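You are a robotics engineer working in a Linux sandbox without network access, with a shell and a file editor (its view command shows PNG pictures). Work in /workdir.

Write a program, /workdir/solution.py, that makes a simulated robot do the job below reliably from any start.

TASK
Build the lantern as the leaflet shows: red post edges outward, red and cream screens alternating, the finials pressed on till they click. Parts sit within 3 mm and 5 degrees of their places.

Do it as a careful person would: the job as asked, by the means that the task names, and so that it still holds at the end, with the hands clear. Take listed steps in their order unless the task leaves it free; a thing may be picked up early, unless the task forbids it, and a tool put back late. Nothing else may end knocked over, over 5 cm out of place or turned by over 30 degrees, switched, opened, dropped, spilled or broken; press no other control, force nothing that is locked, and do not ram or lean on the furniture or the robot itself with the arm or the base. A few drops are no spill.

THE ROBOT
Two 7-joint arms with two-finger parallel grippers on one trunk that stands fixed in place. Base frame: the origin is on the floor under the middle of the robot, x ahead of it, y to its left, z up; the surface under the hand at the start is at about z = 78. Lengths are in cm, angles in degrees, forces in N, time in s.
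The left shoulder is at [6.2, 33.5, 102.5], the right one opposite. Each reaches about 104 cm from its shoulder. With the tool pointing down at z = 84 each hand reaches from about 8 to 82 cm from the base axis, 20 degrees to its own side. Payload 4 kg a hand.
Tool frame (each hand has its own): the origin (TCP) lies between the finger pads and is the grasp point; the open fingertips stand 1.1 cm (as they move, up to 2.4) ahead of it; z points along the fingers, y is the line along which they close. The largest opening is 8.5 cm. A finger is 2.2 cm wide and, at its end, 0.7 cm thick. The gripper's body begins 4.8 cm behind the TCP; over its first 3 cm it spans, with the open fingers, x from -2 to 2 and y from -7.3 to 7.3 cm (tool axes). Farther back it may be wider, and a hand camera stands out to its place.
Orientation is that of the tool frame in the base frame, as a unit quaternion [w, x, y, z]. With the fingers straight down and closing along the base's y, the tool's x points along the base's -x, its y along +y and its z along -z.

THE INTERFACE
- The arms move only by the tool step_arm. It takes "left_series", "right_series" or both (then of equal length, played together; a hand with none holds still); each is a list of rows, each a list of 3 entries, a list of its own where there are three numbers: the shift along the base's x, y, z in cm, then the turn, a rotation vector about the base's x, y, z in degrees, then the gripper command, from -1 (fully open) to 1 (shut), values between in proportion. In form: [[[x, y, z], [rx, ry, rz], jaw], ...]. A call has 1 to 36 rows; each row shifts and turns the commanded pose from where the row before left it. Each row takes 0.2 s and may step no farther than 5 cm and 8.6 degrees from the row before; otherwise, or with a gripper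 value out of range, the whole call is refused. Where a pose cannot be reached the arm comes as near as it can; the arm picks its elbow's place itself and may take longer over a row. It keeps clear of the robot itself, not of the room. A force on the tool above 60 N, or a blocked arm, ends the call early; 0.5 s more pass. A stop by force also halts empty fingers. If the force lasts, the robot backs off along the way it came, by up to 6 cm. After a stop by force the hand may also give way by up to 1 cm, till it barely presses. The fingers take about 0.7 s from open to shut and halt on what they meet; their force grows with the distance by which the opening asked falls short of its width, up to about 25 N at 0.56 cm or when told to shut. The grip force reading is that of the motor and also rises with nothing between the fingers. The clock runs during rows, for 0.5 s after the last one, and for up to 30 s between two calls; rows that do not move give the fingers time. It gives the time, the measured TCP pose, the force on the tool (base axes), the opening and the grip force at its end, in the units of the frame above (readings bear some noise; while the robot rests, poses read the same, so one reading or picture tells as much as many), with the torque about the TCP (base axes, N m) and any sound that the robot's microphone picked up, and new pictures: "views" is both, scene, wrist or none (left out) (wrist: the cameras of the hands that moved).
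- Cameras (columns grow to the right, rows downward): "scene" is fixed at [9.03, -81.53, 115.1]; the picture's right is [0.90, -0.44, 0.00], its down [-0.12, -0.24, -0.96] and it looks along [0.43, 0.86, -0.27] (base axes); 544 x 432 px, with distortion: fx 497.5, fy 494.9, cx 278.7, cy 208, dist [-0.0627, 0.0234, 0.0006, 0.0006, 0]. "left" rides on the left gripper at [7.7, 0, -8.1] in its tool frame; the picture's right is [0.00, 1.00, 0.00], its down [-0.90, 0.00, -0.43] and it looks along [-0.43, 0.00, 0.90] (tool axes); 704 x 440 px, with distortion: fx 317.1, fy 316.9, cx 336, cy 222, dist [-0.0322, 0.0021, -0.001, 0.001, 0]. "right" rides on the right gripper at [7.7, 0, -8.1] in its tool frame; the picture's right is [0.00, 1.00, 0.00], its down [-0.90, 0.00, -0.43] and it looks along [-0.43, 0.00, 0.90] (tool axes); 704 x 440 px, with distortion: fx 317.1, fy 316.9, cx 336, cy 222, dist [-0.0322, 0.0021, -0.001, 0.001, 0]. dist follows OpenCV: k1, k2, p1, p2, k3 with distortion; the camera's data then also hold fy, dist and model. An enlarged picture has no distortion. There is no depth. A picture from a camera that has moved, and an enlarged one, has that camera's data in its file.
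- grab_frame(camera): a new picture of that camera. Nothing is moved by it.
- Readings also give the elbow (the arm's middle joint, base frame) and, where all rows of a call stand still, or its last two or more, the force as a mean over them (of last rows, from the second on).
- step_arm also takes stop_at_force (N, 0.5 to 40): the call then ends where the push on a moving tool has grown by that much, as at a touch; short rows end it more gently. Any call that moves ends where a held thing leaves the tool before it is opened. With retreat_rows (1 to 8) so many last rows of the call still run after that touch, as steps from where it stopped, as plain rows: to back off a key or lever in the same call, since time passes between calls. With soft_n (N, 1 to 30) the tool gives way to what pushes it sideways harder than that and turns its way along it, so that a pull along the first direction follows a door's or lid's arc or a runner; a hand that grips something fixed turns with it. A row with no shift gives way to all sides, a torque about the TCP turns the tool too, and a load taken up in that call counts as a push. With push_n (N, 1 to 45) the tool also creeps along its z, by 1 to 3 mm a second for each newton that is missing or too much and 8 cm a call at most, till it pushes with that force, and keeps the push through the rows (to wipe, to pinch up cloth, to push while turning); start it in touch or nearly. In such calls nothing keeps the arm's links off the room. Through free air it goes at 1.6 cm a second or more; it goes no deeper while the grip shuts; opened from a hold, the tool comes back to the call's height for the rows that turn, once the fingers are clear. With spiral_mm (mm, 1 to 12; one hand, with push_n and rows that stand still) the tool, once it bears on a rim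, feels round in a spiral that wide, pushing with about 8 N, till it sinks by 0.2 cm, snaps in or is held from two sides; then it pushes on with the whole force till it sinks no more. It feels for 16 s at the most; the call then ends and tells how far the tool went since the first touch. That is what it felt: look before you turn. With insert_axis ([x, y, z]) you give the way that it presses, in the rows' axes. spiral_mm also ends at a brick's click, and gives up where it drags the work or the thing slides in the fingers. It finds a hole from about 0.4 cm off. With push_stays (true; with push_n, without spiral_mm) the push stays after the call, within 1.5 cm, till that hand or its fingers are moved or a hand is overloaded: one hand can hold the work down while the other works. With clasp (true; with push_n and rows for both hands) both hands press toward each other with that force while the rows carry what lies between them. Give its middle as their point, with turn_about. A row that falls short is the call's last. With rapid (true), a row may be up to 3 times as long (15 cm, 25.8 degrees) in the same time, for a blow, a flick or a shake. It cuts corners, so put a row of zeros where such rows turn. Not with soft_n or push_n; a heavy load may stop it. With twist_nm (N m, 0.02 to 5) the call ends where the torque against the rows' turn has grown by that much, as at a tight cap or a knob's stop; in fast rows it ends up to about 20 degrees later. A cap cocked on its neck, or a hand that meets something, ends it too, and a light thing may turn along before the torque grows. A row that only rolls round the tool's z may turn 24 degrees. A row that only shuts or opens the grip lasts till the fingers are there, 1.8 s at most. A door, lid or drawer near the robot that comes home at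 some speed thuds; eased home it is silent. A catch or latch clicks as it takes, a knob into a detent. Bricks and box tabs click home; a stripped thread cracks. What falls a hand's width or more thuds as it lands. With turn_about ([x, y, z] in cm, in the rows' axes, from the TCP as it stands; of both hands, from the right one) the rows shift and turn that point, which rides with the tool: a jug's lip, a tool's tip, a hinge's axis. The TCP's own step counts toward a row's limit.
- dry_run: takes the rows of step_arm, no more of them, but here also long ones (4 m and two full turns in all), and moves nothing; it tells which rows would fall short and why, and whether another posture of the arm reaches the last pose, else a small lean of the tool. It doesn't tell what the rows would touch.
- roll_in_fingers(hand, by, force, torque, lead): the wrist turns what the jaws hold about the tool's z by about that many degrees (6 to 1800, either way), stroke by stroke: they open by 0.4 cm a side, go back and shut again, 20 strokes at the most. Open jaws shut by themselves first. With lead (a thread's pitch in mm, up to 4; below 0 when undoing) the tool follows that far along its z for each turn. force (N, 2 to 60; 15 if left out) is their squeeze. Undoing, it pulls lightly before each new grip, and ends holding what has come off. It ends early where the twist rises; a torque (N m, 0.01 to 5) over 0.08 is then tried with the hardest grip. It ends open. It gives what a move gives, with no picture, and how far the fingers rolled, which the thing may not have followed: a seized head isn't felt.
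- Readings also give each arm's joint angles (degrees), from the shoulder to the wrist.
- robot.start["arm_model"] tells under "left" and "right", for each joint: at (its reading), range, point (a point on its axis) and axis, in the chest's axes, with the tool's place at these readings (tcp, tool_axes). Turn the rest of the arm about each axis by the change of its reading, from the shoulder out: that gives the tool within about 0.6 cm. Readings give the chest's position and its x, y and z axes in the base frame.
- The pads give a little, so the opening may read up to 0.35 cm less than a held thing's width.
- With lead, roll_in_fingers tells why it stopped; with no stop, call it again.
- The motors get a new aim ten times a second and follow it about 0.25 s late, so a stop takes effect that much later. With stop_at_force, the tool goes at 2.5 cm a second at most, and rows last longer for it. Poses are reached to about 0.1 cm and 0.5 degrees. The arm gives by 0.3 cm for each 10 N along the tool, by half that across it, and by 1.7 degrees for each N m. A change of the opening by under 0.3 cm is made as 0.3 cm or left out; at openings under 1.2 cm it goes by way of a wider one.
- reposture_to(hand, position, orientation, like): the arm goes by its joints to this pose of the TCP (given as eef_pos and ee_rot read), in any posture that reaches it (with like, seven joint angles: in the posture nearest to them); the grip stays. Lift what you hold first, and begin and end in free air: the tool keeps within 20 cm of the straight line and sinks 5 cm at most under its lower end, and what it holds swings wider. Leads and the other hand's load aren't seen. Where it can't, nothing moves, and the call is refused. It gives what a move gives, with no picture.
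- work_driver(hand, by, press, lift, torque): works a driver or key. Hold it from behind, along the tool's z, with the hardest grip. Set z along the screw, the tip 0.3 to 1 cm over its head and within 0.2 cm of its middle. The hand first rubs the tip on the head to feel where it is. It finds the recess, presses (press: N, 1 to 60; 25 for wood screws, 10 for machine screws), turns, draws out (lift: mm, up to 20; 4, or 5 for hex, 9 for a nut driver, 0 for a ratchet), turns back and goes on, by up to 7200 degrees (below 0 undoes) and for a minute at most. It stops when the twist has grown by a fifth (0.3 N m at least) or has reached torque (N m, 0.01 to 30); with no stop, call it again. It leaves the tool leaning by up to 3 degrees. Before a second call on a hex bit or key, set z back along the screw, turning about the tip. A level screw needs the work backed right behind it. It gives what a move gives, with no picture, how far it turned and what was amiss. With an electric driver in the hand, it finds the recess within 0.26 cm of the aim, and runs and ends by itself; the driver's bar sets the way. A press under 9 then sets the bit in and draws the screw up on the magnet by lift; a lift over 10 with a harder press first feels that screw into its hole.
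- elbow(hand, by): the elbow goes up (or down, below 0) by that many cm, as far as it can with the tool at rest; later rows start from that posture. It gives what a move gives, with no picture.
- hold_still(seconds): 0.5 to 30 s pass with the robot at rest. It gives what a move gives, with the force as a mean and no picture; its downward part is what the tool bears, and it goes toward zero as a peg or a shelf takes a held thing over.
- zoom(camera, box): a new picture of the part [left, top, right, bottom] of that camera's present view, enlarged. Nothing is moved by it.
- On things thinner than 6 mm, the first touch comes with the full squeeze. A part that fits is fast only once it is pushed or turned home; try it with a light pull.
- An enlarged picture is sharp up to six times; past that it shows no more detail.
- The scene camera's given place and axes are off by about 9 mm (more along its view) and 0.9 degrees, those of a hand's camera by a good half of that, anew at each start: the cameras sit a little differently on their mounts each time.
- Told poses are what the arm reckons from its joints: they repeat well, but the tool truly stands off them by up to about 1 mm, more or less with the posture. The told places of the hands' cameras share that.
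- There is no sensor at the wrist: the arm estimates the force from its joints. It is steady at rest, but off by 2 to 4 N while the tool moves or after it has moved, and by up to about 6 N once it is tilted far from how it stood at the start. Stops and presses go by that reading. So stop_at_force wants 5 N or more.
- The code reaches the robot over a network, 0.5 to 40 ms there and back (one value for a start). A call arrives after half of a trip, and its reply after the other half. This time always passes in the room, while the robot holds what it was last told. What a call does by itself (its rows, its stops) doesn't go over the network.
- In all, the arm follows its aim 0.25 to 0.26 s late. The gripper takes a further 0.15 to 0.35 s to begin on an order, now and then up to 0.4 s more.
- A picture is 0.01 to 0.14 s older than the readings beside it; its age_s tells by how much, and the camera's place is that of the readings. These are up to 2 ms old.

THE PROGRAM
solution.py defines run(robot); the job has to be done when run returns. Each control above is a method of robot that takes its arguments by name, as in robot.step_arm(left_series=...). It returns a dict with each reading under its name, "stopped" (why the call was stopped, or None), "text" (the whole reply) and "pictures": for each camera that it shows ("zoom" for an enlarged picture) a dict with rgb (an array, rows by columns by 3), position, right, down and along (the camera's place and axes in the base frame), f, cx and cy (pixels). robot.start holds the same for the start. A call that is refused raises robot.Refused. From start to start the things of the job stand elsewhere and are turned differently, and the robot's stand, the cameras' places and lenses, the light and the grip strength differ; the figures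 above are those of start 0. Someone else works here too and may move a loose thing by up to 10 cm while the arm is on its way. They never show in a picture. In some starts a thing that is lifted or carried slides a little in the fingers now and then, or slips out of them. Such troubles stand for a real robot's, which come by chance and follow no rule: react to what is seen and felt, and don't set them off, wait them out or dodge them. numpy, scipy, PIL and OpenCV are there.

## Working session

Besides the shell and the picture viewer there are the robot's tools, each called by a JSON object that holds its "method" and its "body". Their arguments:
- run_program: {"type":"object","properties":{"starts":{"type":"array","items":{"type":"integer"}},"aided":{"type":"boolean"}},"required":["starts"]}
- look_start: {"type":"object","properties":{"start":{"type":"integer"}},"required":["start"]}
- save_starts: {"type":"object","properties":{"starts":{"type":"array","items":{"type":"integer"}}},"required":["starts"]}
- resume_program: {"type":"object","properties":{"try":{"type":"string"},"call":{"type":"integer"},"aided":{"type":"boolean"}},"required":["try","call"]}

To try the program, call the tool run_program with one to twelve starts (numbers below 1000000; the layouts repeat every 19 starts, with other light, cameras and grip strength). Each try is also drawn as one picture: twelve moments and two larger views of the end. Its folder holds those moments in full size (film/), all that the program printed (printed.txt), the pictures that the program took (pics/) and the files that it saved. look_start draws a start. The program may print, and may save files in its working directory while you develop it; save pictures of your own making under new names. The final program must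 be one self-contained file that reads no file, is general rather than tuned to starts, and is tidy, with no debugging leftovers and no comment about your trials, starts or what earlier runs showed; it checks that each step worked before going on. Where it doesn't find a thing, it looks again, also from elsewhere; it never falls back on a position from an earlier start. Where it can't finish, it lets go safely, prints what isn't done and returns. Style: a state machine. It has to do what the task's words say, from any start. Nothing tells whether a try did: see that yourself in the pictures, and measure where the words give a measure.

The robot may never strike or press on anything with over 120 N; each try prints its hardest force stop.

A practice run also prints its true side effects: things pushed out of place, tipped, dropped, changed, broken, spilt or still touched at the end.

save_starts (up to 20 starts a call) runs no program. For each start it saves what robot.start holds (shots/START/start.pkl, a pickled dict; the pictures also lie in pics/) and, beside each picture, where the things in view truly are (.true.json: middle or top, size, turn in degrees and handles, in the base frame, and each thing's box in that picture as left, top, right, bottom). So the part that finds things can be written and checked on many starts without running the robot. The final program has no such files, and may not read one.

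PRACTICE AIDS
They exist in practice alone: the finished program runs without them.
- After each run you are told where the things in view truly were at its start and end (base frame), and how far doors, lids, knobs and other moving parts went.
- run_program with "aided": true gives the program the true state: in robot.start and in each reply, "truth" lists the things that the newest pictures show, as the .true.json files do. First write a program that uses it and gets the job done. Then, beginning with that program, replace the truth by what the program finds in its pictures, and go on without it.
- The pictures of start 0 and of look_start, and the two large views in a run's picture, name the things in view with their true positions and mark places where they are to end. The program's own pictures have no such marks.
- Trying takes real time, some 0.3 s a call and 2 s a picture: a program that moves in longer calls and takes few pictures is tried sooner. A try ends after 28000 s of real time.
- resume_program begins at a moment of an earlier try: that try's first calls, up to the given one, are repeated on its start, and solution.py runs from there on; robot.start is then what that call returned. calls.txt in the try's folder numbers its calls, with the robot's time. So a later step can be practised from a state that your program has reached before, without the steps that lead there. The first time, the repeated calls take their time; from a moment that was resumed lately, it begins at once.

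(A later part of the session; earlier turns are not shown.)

```bash
cd /workdir && ls && cat dev/xlib.py && ls runs runs/008_start0
```

```text
dev
pics
runs
shots
solution.py
start0
truth_all.txt
import numpy as np, pickle, time
from PIL import Image
from scipy.spatial.transform import Rotation as Rot
def quat(q): return Rot.from_quat([q[1],q[2],q[3],q[0]]).as_matrix()
def rz(a): return Rot.from_euler('z',a,degrees=True).as_matrix()
def ry(a): return Rot.from_euler('y',a,degrees=True).as_matrix()
def rx(a): return Rot.from_euler('x',a,degrees=True).as_matrix()
DOWN=np.diag([-1.,1,-1])
MR=np.array([[0,1,0],[-.903,0,-.4297],[-.4297,0,.903]]).T
MP=np.array([7.7,0,-8.1])
def tool(yaw,tilt=0): return rz(yaw)@ry(-tilt)@DOWN
class X:
    def __init__(s,robot):
        s.robot=robot; s.r=robot.start; s.jaw={'left':-1,'right':-1}; s.log=[]
    def pose(s,h): return np.array(s.r[h+'_eef_pos']),quat(s.r[h+'_ee_rot'])
    def show(s,h,tag=''):
        r=s.r
        print(tag,'t',r['clock'],h,r[h+'_eef_pos'],r[h+'_ee_rot'],'F',r[h+'_wrist_force'],'T',r[h+'_wrist_torque'],'o',r[h+'_opening'],r[h+'_gripper_force'],'q',r[h+'_joint angles'],'STOP',r['stopped'])
        extra=[l for l in r['text'].split('\n') if not l.startswith(('left_','right_','chest','clock')) and 'joints allow' not in l]
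        if extra: print('    >>',extra)
    def rows(s,h,rows,tag='',**k):
        s.r=s.robot.step_arm(**{h+'_series':[[list(map(float,a)),list(map(float,b)),float(c)] for a,b,c in rows]},**k); s.show(h,tag); return s.r
    def go(s,h,p,R=None,step=4,tag='',hold=0,**k):
        p0,R0=s.pose(h)
        R=R0 if R is None else R
        d=np.array(p)-p0; rv=np.degrees(Rot.from_matrix(R@R0.T).as_rotvec())
        n=int(max(1,np.ceil(np.linalg.norm(d)/step),np.ceil(np.linalg.norm(rv)/8)))
        return s.rows(h,[[d/n,rv/n,s.jaw[h]]]*n+[[[0]*3,[0]*3,s.jaw[h]]]*hold,tag,**k)
    def by(s,h,d,n=1,tag='',rv=(0,0,0),**k):
        return s.rows(h,[[np.array(d)/n,np.array(rv)/n,s.jaw[h]]]*n,tag,**k)
    def grip(s,h,j,n=1,**k):
        s.jaw[h]=j
        return s.rows(h,[[[0]*3,[0]*3,j]]*n,'grip',**k)
    def save(s,name,p,h=None):
        Image.fromarray(p['rgb']).save(name+'.png')
        p=dict(p); p['r']={k:v for k,v in s.r.items() if k not in('pictures','text')}
        pickle.dump(p,open(name+'.pkl','wb'))
    def aim(s,h,target,dist,yaw,tilt,**k):
        R=tool(yaw,tilt); c=np.array(target)-dist*(R@MR[:,2])
        return s.go(h,c-R@MP,R,hold=1,**k)
    def shot(s,h,name):
        r=s.robot.grab_frame(camera=h); s.save(name,r['pictures'][h]); return r
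    def zoom(s,h,name,target,size,mover=None):
        p,R=s.pose(h); v=(R@MR).T@(np.array(target)-p-R@MP)
        u=336+317*v[0]/v[2]; w=222+317*v[1]/v[2]; hh=max(37,317*size/v[2]/2); hw=hh*1.6
        u=np.clip(u,hw,704-hw); w=np.clip(w,hh,440-hh)
        r=s.robot.zoom(camera=h,box=[int(u-hw),int(w-hh),int(u+hw),int(w+hh)]); s.save(name,r['pictures']['zoom']); return r
    def turn(s,h,p,dyaw,tag='',**k):
        p0,R0=s.pose(h); d=np.array(p)-p0
        n=int(max(1,np.ceil(np.linalg.norm(d)/4),np.ceil(abs(dyaw)/20)))
        if np.linalg.norm(d)>1e-6: n=max(n,int(np.ceil(abs(dyaw)/8.5)))
        while n>36:
            s.rows(h,[[d/n,np.array([0,0,dyaw/n]),s.jaw[h]]]*36,tag); d=d*(n-36)/n; dyaw=dyaw*(n-36)/n; n-=36
        return s.rows(h,[[d/n,np.array([0,0,dyaw/n]),s.jaw[h]]]*n,tag,**k)
    def truth(s,name,cam='scene'):
        r=s.robot.grab_frame(camera=cam)
        t=r['truth']
        if isinstance(t,dict): t=t.get('things',t)
        out=[a for a in t if name in a['name']]
        for a in out: print('   TRUTH',a['name'],a['centre'],a['yaw'],a['tilt'])
        return out
runs:
002_start0
003_start0
004_start0
004_start8
005_start0
006_start0
007_start0
008_start0
008_start1
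008_start10
008_start11
008_start13
008_start2
008_start3
008_start4
008_start5
008_start6
008_start7
008_start9

runs/008_start0:
cR0.pkl
cR0.png
cR1.pkl
cR1.png
cR2.pkl
cR2.png
cR3.pkl
cR3.png
cR4.pkl
cR4.png
cR4z.pkl
cR4z.png
calls.txt
cand.pkl
cand.png
candz.pkl
candz.png
film
film.png
fin.pkl
fin.png
finz.pkl
finz.png
pics
printed.txt
sL.pkl
sL.png
sLz.pkl
sLz.png
sR.pkl
sR.png
solution.py
```

```bash
cd /workdir && cat dev/e6.py && cat /tmp/m.py; cat dev/mont.py; head -c 5000 truth_all.txt
```

```text
def run(robot):
    x=X(robot); L='left'; Rr='right'
    T=robot.start['truth']
    T=robot.grab_frame(camera='scene')['truth']+T
    g=lambda n:[a for a in T if n in a['name']]
    b=np.array(g('base')[0]['centre'])+[0,0,1.4]; rg=np.array(g('ring')[0]['centre'])+[0,0,.5]
    P=np.unique([a['centre'] for a in g('post')],axis=0).mean(0); cd=np.array(g('candle')[0]['centre'])
    x.go(Rr,[40,-27,113],tool(0),hold=1); x.go(L,[40,16,113],tool(0),hold=1)
    x.shot(L,'sL'); x.shot(Rr,'sR')
    r=robot.zoom(camera=L,box=[0,0,704,440]); x.save('sLz',r['pictures']['zoom'])
    # finial area
    t=np.array([P[0]-13,P[1]-1,79.5])
    x.go(L,[t[0]+1,t[1],103],tool(0,-20),hold=1); x.shot(L,'fin'); x.zoom(L,'finz',t,22)
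    x.go(L,[t[0]+3,t[1]-12,104],tool(0,-10),hold=1); x.shot(L,'cand'); x.zoom(L,'candz',cd,14)
    x.go(L,[35,35,112],tool(0))
    # calibration on ring, right hand
    y=0
    for i,(yaw,tilt,d) in enumerate([(0,0,30),(-90,0,32),(-180,0,32),(-270,0,32),(-180,-22,28)]):
        R=tool(yaw,tilt); c=rg-d*(R@MR[:,2]); p=c-R@MP
        x.turn(Rr,p,yaw-y); y=yaw
        x.go(Rr,p,R,hold=1); x.shot(Rr,'cR%d'%i)
    x.zoom(Rr,'cR4z',rg,20)
import pickle,numpy as np,sys
def load(n,d='runs/003_start0/'): return pickle.load(open(d+n+'.pkl','rb'))
def ray(p,u,v): 
    d=p['right']*(u-p['cx'])/p['f']+p['down']*(v-p['cy'])/p.get('fy',p['f'])+p['along']; return d
def onz(p,u,v,z):
    d=ray(p,u,v); return p['position']+d*(z-p['position'][2])/d[2]
def onp(p,u,v,ax,c):
    d=ray(p,u,v); return p['position']+d*(c-p['position'][ax])/d[ax]
if __name__=='__main__':
    p=load('post_top'); print({k:v for k,v in p.items() if k not in('rgb','r')})
    c=onz(p,385,264,94.3)
    c0=onz(p,384,257,92.5)
    for uv in [(304,258),(295,258),(384,123),(413,140),(385,199),(434,228),(468,170),(493,187),(456,257),(493,326),(469,341),(415,373),(384,391)]:
        print(uv,(onz(p,*uv,92.5)-c0).round(3))
    print('pin',onz(p,428,264,94.3)-onz(p,341,264,94.3), onz(p,414,264,94.5)-onz(p,356,264,94.5))
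    p=load('sock_top')
    P=[onz(p,u,v-884,80.7) for u,v in [(328,1092),(422,1071),(450,1186),(358,1209)]]
    print([np.linalg.norm(P[i]-P[i-1]).round(3) for i in range(4)], np.mean(P,0), onz(p,340,940-884,80.7))
    P=[onz(p,u,v-884,80.7) for u,v in [(321,1089),(426,1064),(458,1192),(355,1218)]]
    print([np.linalg.norm(P[i]-P[i-1]).round(3) for i in range(4)])
    p=load('base_all')
    P=np.array([onz(p,u-704,v-442,80.7) for u,v in [(1025,508),(1184,554),(1222,713),(1104,827),(947,781),(908,622)]]); c=P.mean(0); print(c,np.linalg.norm(P-c,axis=1))
    P=np.array([onz(p,u-704,v-442,80.7) for u,v in [(1018,474),(1210,530),(1257,724),(1113,861),(921,805),(874,613)]]); print(c,np.linalg.norm(P-c,axis=1))
    print(onz(p,1109-704,668-442,80.7)-onz(p,1022-704,668-442,80.7))
    p=load('side_tenon')
    for uv in [(344,582),(397,582),(349,570),(391,570),(344,657),(398,657)]: print(onp(p,uv[0],uv[1]-442,1,4.5).round(3))
    p=load('side90_tenon')
    for uv in [(334,1043),(401,1043),(341,1031),(394,1031),(334,1115),(401,1115)]: print(onp(p,uv[0],uv[1]-884,1,4.6).round(3))
    p=load('side90_grip')
    for uv in [(1015,957),(1015,1136),(1060,1088),(1060,1180),(1045,1150),(1075,1150),(1060,1285),(1030,1000),(1103,1000),(970,1020),(1163,1020)]: print(uv,onp(p,uv[0]-704,uv[1]-884,1,4.5).round(3))
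import sys
from PIL import Image, ImageDraw
import numpy as np
def mont(files,out,cols=2,w=704,gamma=0.7):
    ims=[]
    for f in files:
        im=Image.open(f).convert('RGB')
        if im.size[0]!=w: im=im.resize((w,int(im.size[1]*w/im.size[0])))
        im=Image.fromarray((255*(np.array(im)/255.)**gamma).astype('uint8'))
        ImageDraw.Draw(im).text((3,3),f.split('/')[-1][:-4],fill=(0,255,255)); ims.append(im)
    h=max(i.size[1] for i in ims)
    M=Image.new('RGB',(w*cols,h*((len(ims)+cols-1)//cols)))
    for i,im in enumerate(ims): M.paste(im,((i%cols)*w,(i//cols)*h))
    M.save(out)
if __name__=='__main__':
    a=sys.argv[1:]
    d=a[3]
    mont([(d+'/'+n+('' if n.endswith('.png') else '.png')) if d!='-' else n for n in a[4:]],a[0],int(a[1]),int(a[2]))
START 0
    battery candle [39.5, 8.4, 80.0] [4.0, 4.0, 8.1] -16.0 90 [77.3, 82.7] 
    brass finial [32.2, 19.0, 79.7] [1.8, 1.8, 2.5] -72.0 90 [78.8, 80.6] 
    lantern base [44.6, -2.9, 79.3] [20.4, 17.7, 2.7] 13.0 0 [78.0, 80.7] 
    lantern post [48.0, 18.1, 86.7] [1.7, 2.4, 15.5] -90.0 0 [79.0, 94.5] 
    lantern post [48.0, 25.1, 86.7] [1.7, 2.4, 15.5] -90.0 0 [79.0, 94.5] 
    lantern post [48.0, 32.1, 86.7] [1.7, 2.4, 15.5] -90.0 0 [79.0, 94.5] 
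    lantern post [55.0, 18.1, 86.7] [1.7, 2.4, 15.5] -90.0 0 [79.0, 94.5] 
    lantern post [55.0, 25.1, 86.7] [1.7, 2.4, 15.5] -90.0 0 [79.0, 94.5] 
    lantern post [55.0, 32.1, 86.7] [1.7, 2.4, 15.5] -90.0 0 [79.0, 94.5] 
    lantern screen [52.1, -34.0, 84.7] [7.0, 0.4, 11.8] -95.0 0 [78.8, 90.6] 
    lantern screen [52.9, -23.6, 84.7] [7.0, 0.4, 11.8] -95.0 0 [78.8, 90.6] 
    lantern screen [56.6, -34.3, 84.7] [7.0, 0.4, 11.8] -95.0 0 [78.8, 90.6] 
    lantern screen [57.4, -24.0, 84.7] [7.0, 0.4, 11.8] -95.0 0 [78.8, 90.6] 
    lantern screen [61.1, -34.7, 84.7] [7.0, 0.4, 11.8] -95.0 0 [78.8, 90.6] 
    lantern screen [61.9, -24.3, 84.7] [7.0, 0.4, 11.8] -95.0 0 [78.8, 90.6] 
    top ring [40.1, -27.8, 80.5] [19.6, 17.0, 1.0] -95.0 0 [80.0, 81.0] 
START 1
    battery candle [37.8, 14.6, 82.8] [4.0, 4.0, 8.1] -31.0 0 [78.8, 86.9] 
    brass finial [51.3, 26.9, 79.7] [1.8, 1.8, 2.5] -92.0 90 [78.6, 80.8] 
    lantern base [52.5, -8.2, 79.3] [20.4, 17.7, 2.7] 178.0 0 [78.0, 80.7] 
    lantern post [53.9, 14.4, 86.7] [1.7, 2.4, 15.5] -100.0 0 [79.0, 94.5] 
    lantern post [55.1, 21.3, 86.7] [1.7, 2.4, 15.5] -100.0 0 [79.0, 94.5] 
    lantern post [56.3, 28.2, 86.7] [1.7, 2.4, 15.5] -100.0 0 [79.0, 94.5] 
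    lantern post [60.8, 13.2, 86.7] [1.7, 2.4, 15.5] -100.0 0 [79.0, 94.5] 
    lantern post [62.0, 20.1, 86.7] [1.7, 2.4, 15.5] -100.0 0 [79.0, 94.5] 
    lantern post [63.2, 27.0, 86.7] [1.7, 2.4, 15.5] -100.0 0 [79.0, 94.5] 
    lantern screen [57.3, -39.3, 84.7] [7.0, 0.4, 11.8] -93.0 0 [78.8, 90.6] 
    lantern screen [57.9, -28.9, 84.7] [7.0, 0.4, 11.8] -93.0 0 [78.8, 90.6] 
    lantern screen [61.8, -39.5, 84.7] [7.0, 0.4, 11.8] -93.0 0 [78.8, 90.6] 
    lantern screen [62.4, -29.1, 84.7] [7.0, 0.4, 11.8] -93.0 0 [78.8, 90.6] 
    lantern screen [66.3, -39.8, 84.7] [7.0, 0.4, 11.8] -93.0 0 [78.8, 90.6] 
    lantern screen [66.9, -29.4, 84.7] [7.0, 0.4, 11.8] -93.0 0 [78.8, 90.6] 
    top ring [45.1, -33.3, 80.5] [19.6, 17.0, 1.0] -93.0 0 [80.0, 81.0] 
START 2
    battery candle [42.4, 17.0, 82.8] [4.0, 4.0, 8.1] -156.0 0 [78.8, 86.9] 
    brass finial [34.0, 33.5, 80.0] [1.8, 1.8, 2.5] -90.0 0 [78.8, 81.3] 
    lantern base [41.6, -2.2, 79.3] [20.4, 17.7, 2.7] 87.0 0 [78.0, 80.7] 
    lantern post [48.0, 18.2, 86.7] [1.7, 2.4, 15.5] -90.0 0 [79.0, 94.5] 
    lantern post [48.0, 25.2, 86.7] [1.7, 2.4, 15.5] -90.0 0 [79.0, 94.5] 
    lantern post [48.0, 32.2, 86.7] [1.7, 2.4, 15.5] -90.0 0 [79.0, 94.5] 
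    lantern post [55.0, 18.2, 86.7] [1.7, 2.4, 15.5] -90.0 0 [79.0, 94.5] 
    lantern post [55.0, 25.2, 86.7] [1.7, 2.4, 15.5] -90.0 0 [79.0, 94.5] 
    lantern post [55.0, 32.2, 86.7] [1.7, 2.4, 15.5] -90.0 0 [79.0, 94.5] 
    lantern screen [51.7, -31.5, 84.7] [7.0, 0.4, 11.8] -91.0 0 [78.8, 90.6] 
    lantern screen [52.0, -21.1, 84.7] [7.0, 0.4, 11.8] -91.0 0 [78.8, 90.6] 
    lantern screen [56.2, -31.6, 84.7] [7.0, 0.4, 11.8] -91.0 0 [78.8, 90.6] 
    lantern screen [56.5, -21.2, 84.7] [7.0, 0.4, 11.8] -91.0 0 [78.8, 90.6] 
    lantern screen [60.7, -31.7, 84.7] [7.0, 0.4, 11.8] -91.0 0 [78.8, 90.6] 
    lantern screen [61.0, -21.3, 84.7] [7.0, 0.4, 11.8] -91.0 0 [78.8, 90.6] 
    top ring [39.3, -26.0, 80.5] [19.6, 17.0, 1.0] -91.0 0 [80.0, 81.0] 
START 3
    battery candle [41.9, 21.9, 82.8] [4.0, 4.0, 8.1] 146.0 0 [78.8, 86.9] 
    brass finial [33.8, 31.6, 79.7] [1.8, 1.8, 2.5] -128.0 90 [78.6, 80.8] 
    lantern base [51.7, -0.9, 79.3] [20.4, 17.7, 2.7] -95.0 0 [78.0, 80.7] 
    lantern post [48.0, 18.1, 86.7] [1.7, 2.4, 15.5] -90.0 0 [79.0, 94.5] 
    lantern post [48.0, 25.1, 86.7] [1.7, 2.4, 15.5] -90.0 0 [79.0, 94.5] 
    lantern post [48.0, 32.1, 86.7] [1.7, 2.4, 15.5] -90.0 0 [79.0, 94.5] 
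    lantern post [55.0, 18.1, 86.7] [1.7, 2.4, 15.5] -90.0 0 [79.0, 94.5] 
    lantern post [55.0, 25.1, 86.7] [1.7, 2.4, 15.5] -90.0 0 [79.0, 94.5] 
    lantern post [55.0, 32.1, 86.7] [1.7, 2.4, 15.5] -90.0 0 [79.0, 94.5] 
    lantern screen [52.4, -23.5, 84.7] [7.0, 0.4, 11.8] -88.0 0 [78.8, 90.6] 
    lantern screen [52.8, -33.9, 84.7] [7.0, 0.4, 11.8] -88.0 0 [78.8, 90.6] 
    lantern screen [56.9, -23.3, 84.7] [7.0, 0.4, 11.8] -88.0 0 [78.8, 90.6] 
    lantern screen [57.3, -33.7, 84.7] [7.0, 0.4, 11.8] -88.0 0 [78.8, 90.6] 
    lantern screen [61.4, -23.2, 84.7] [7.0, 0.4, 11.8] -88.0 0 [78.8, 90.6] 
    lantern screen [61.8, -33.6, 84.7] [7.0, 0.4, 11.8] -88.0 0 [78.8, 90.6] 
    top ring [40.1, -29.2, 80.5] [19.6, 17.0, 1.0] -88.0 0 [80.0, 81.0] 
START 4
    battery candle [41.2, 8.5, 80.6] [4.0, 4.0, 8.1] 175.0 79 [77.1, 84.2] 
    bra
```

```bash
cd /workdir && python3 dev/mont.py /tmp/a.png 2 704 - runs/008_start0/sL.png runs/008_start0/sR.png runs/008_start0/fin.png runs/008_start0/cand.png runs/008_start0/cR0.png runs/008_start0/cR4.png
```

```text
(no output)
```

View /tmp/a.png

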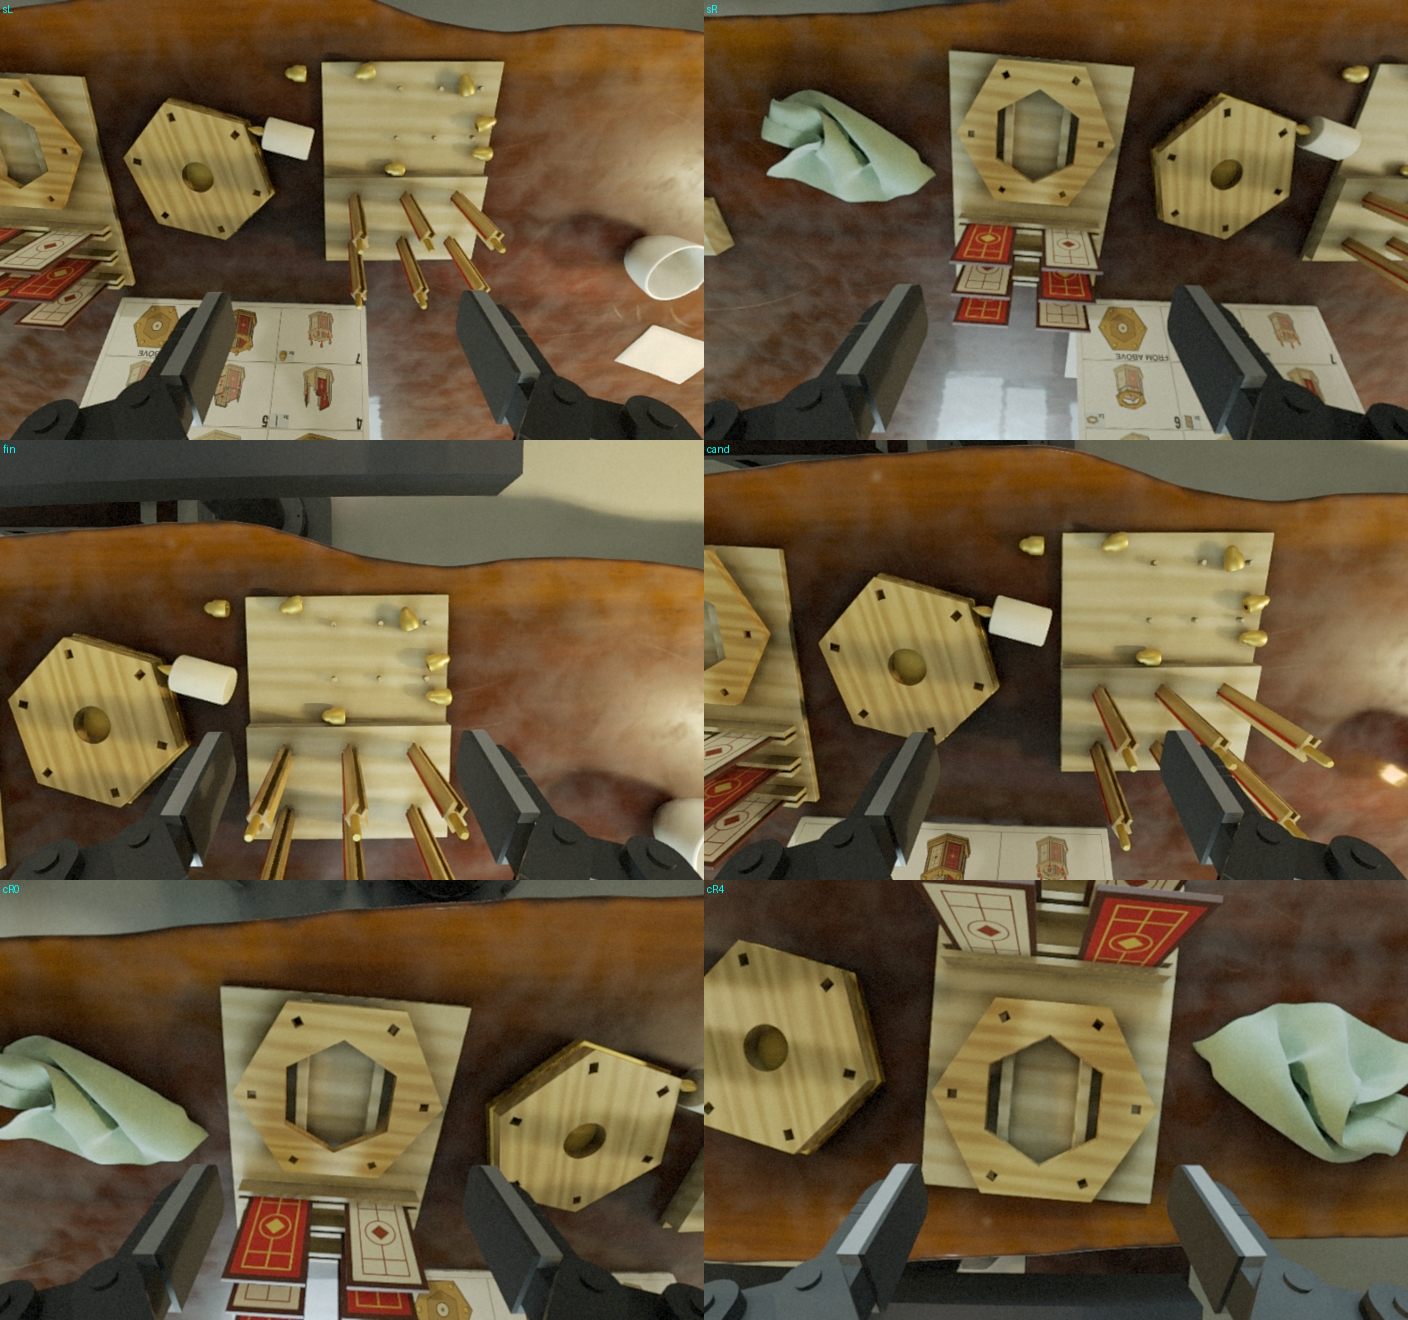

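```bash
cd /workdir && python3 dev/mont.py /tmp/a.png 3 520 - $(for s in 1 2 3 4 5 6 7 9 10 11 13; do echo runs/008_start$s/sL.png; done) runs/008_start10/sR.png
```

```text
(no output)
```

View /tmp/a.png

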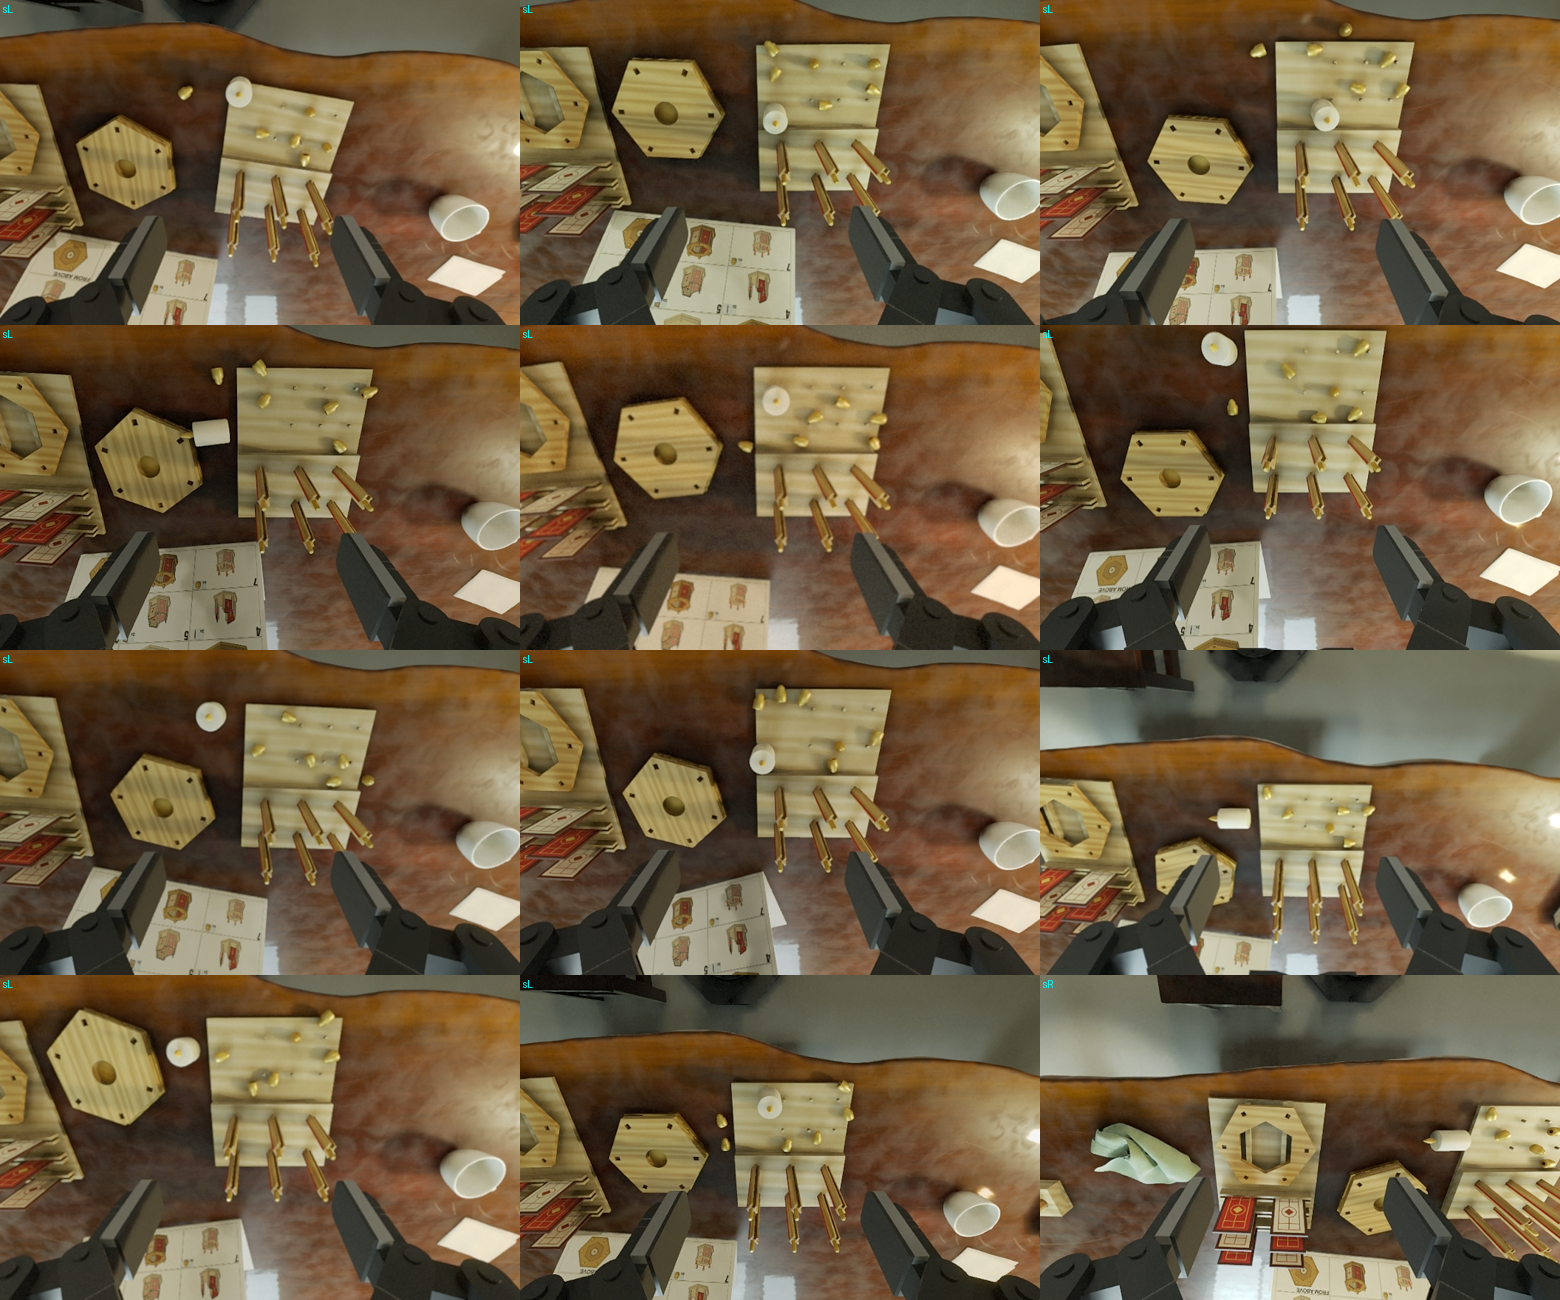

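```bash
cd /workdir && python3 dev/mont.py /tmp/a.png 2 704 - $(for s in 0 1 5 9 13; do echo runs/008_start$s/finz.png; done) runs/008_start4/candz.png
```

```text
(no output)
```

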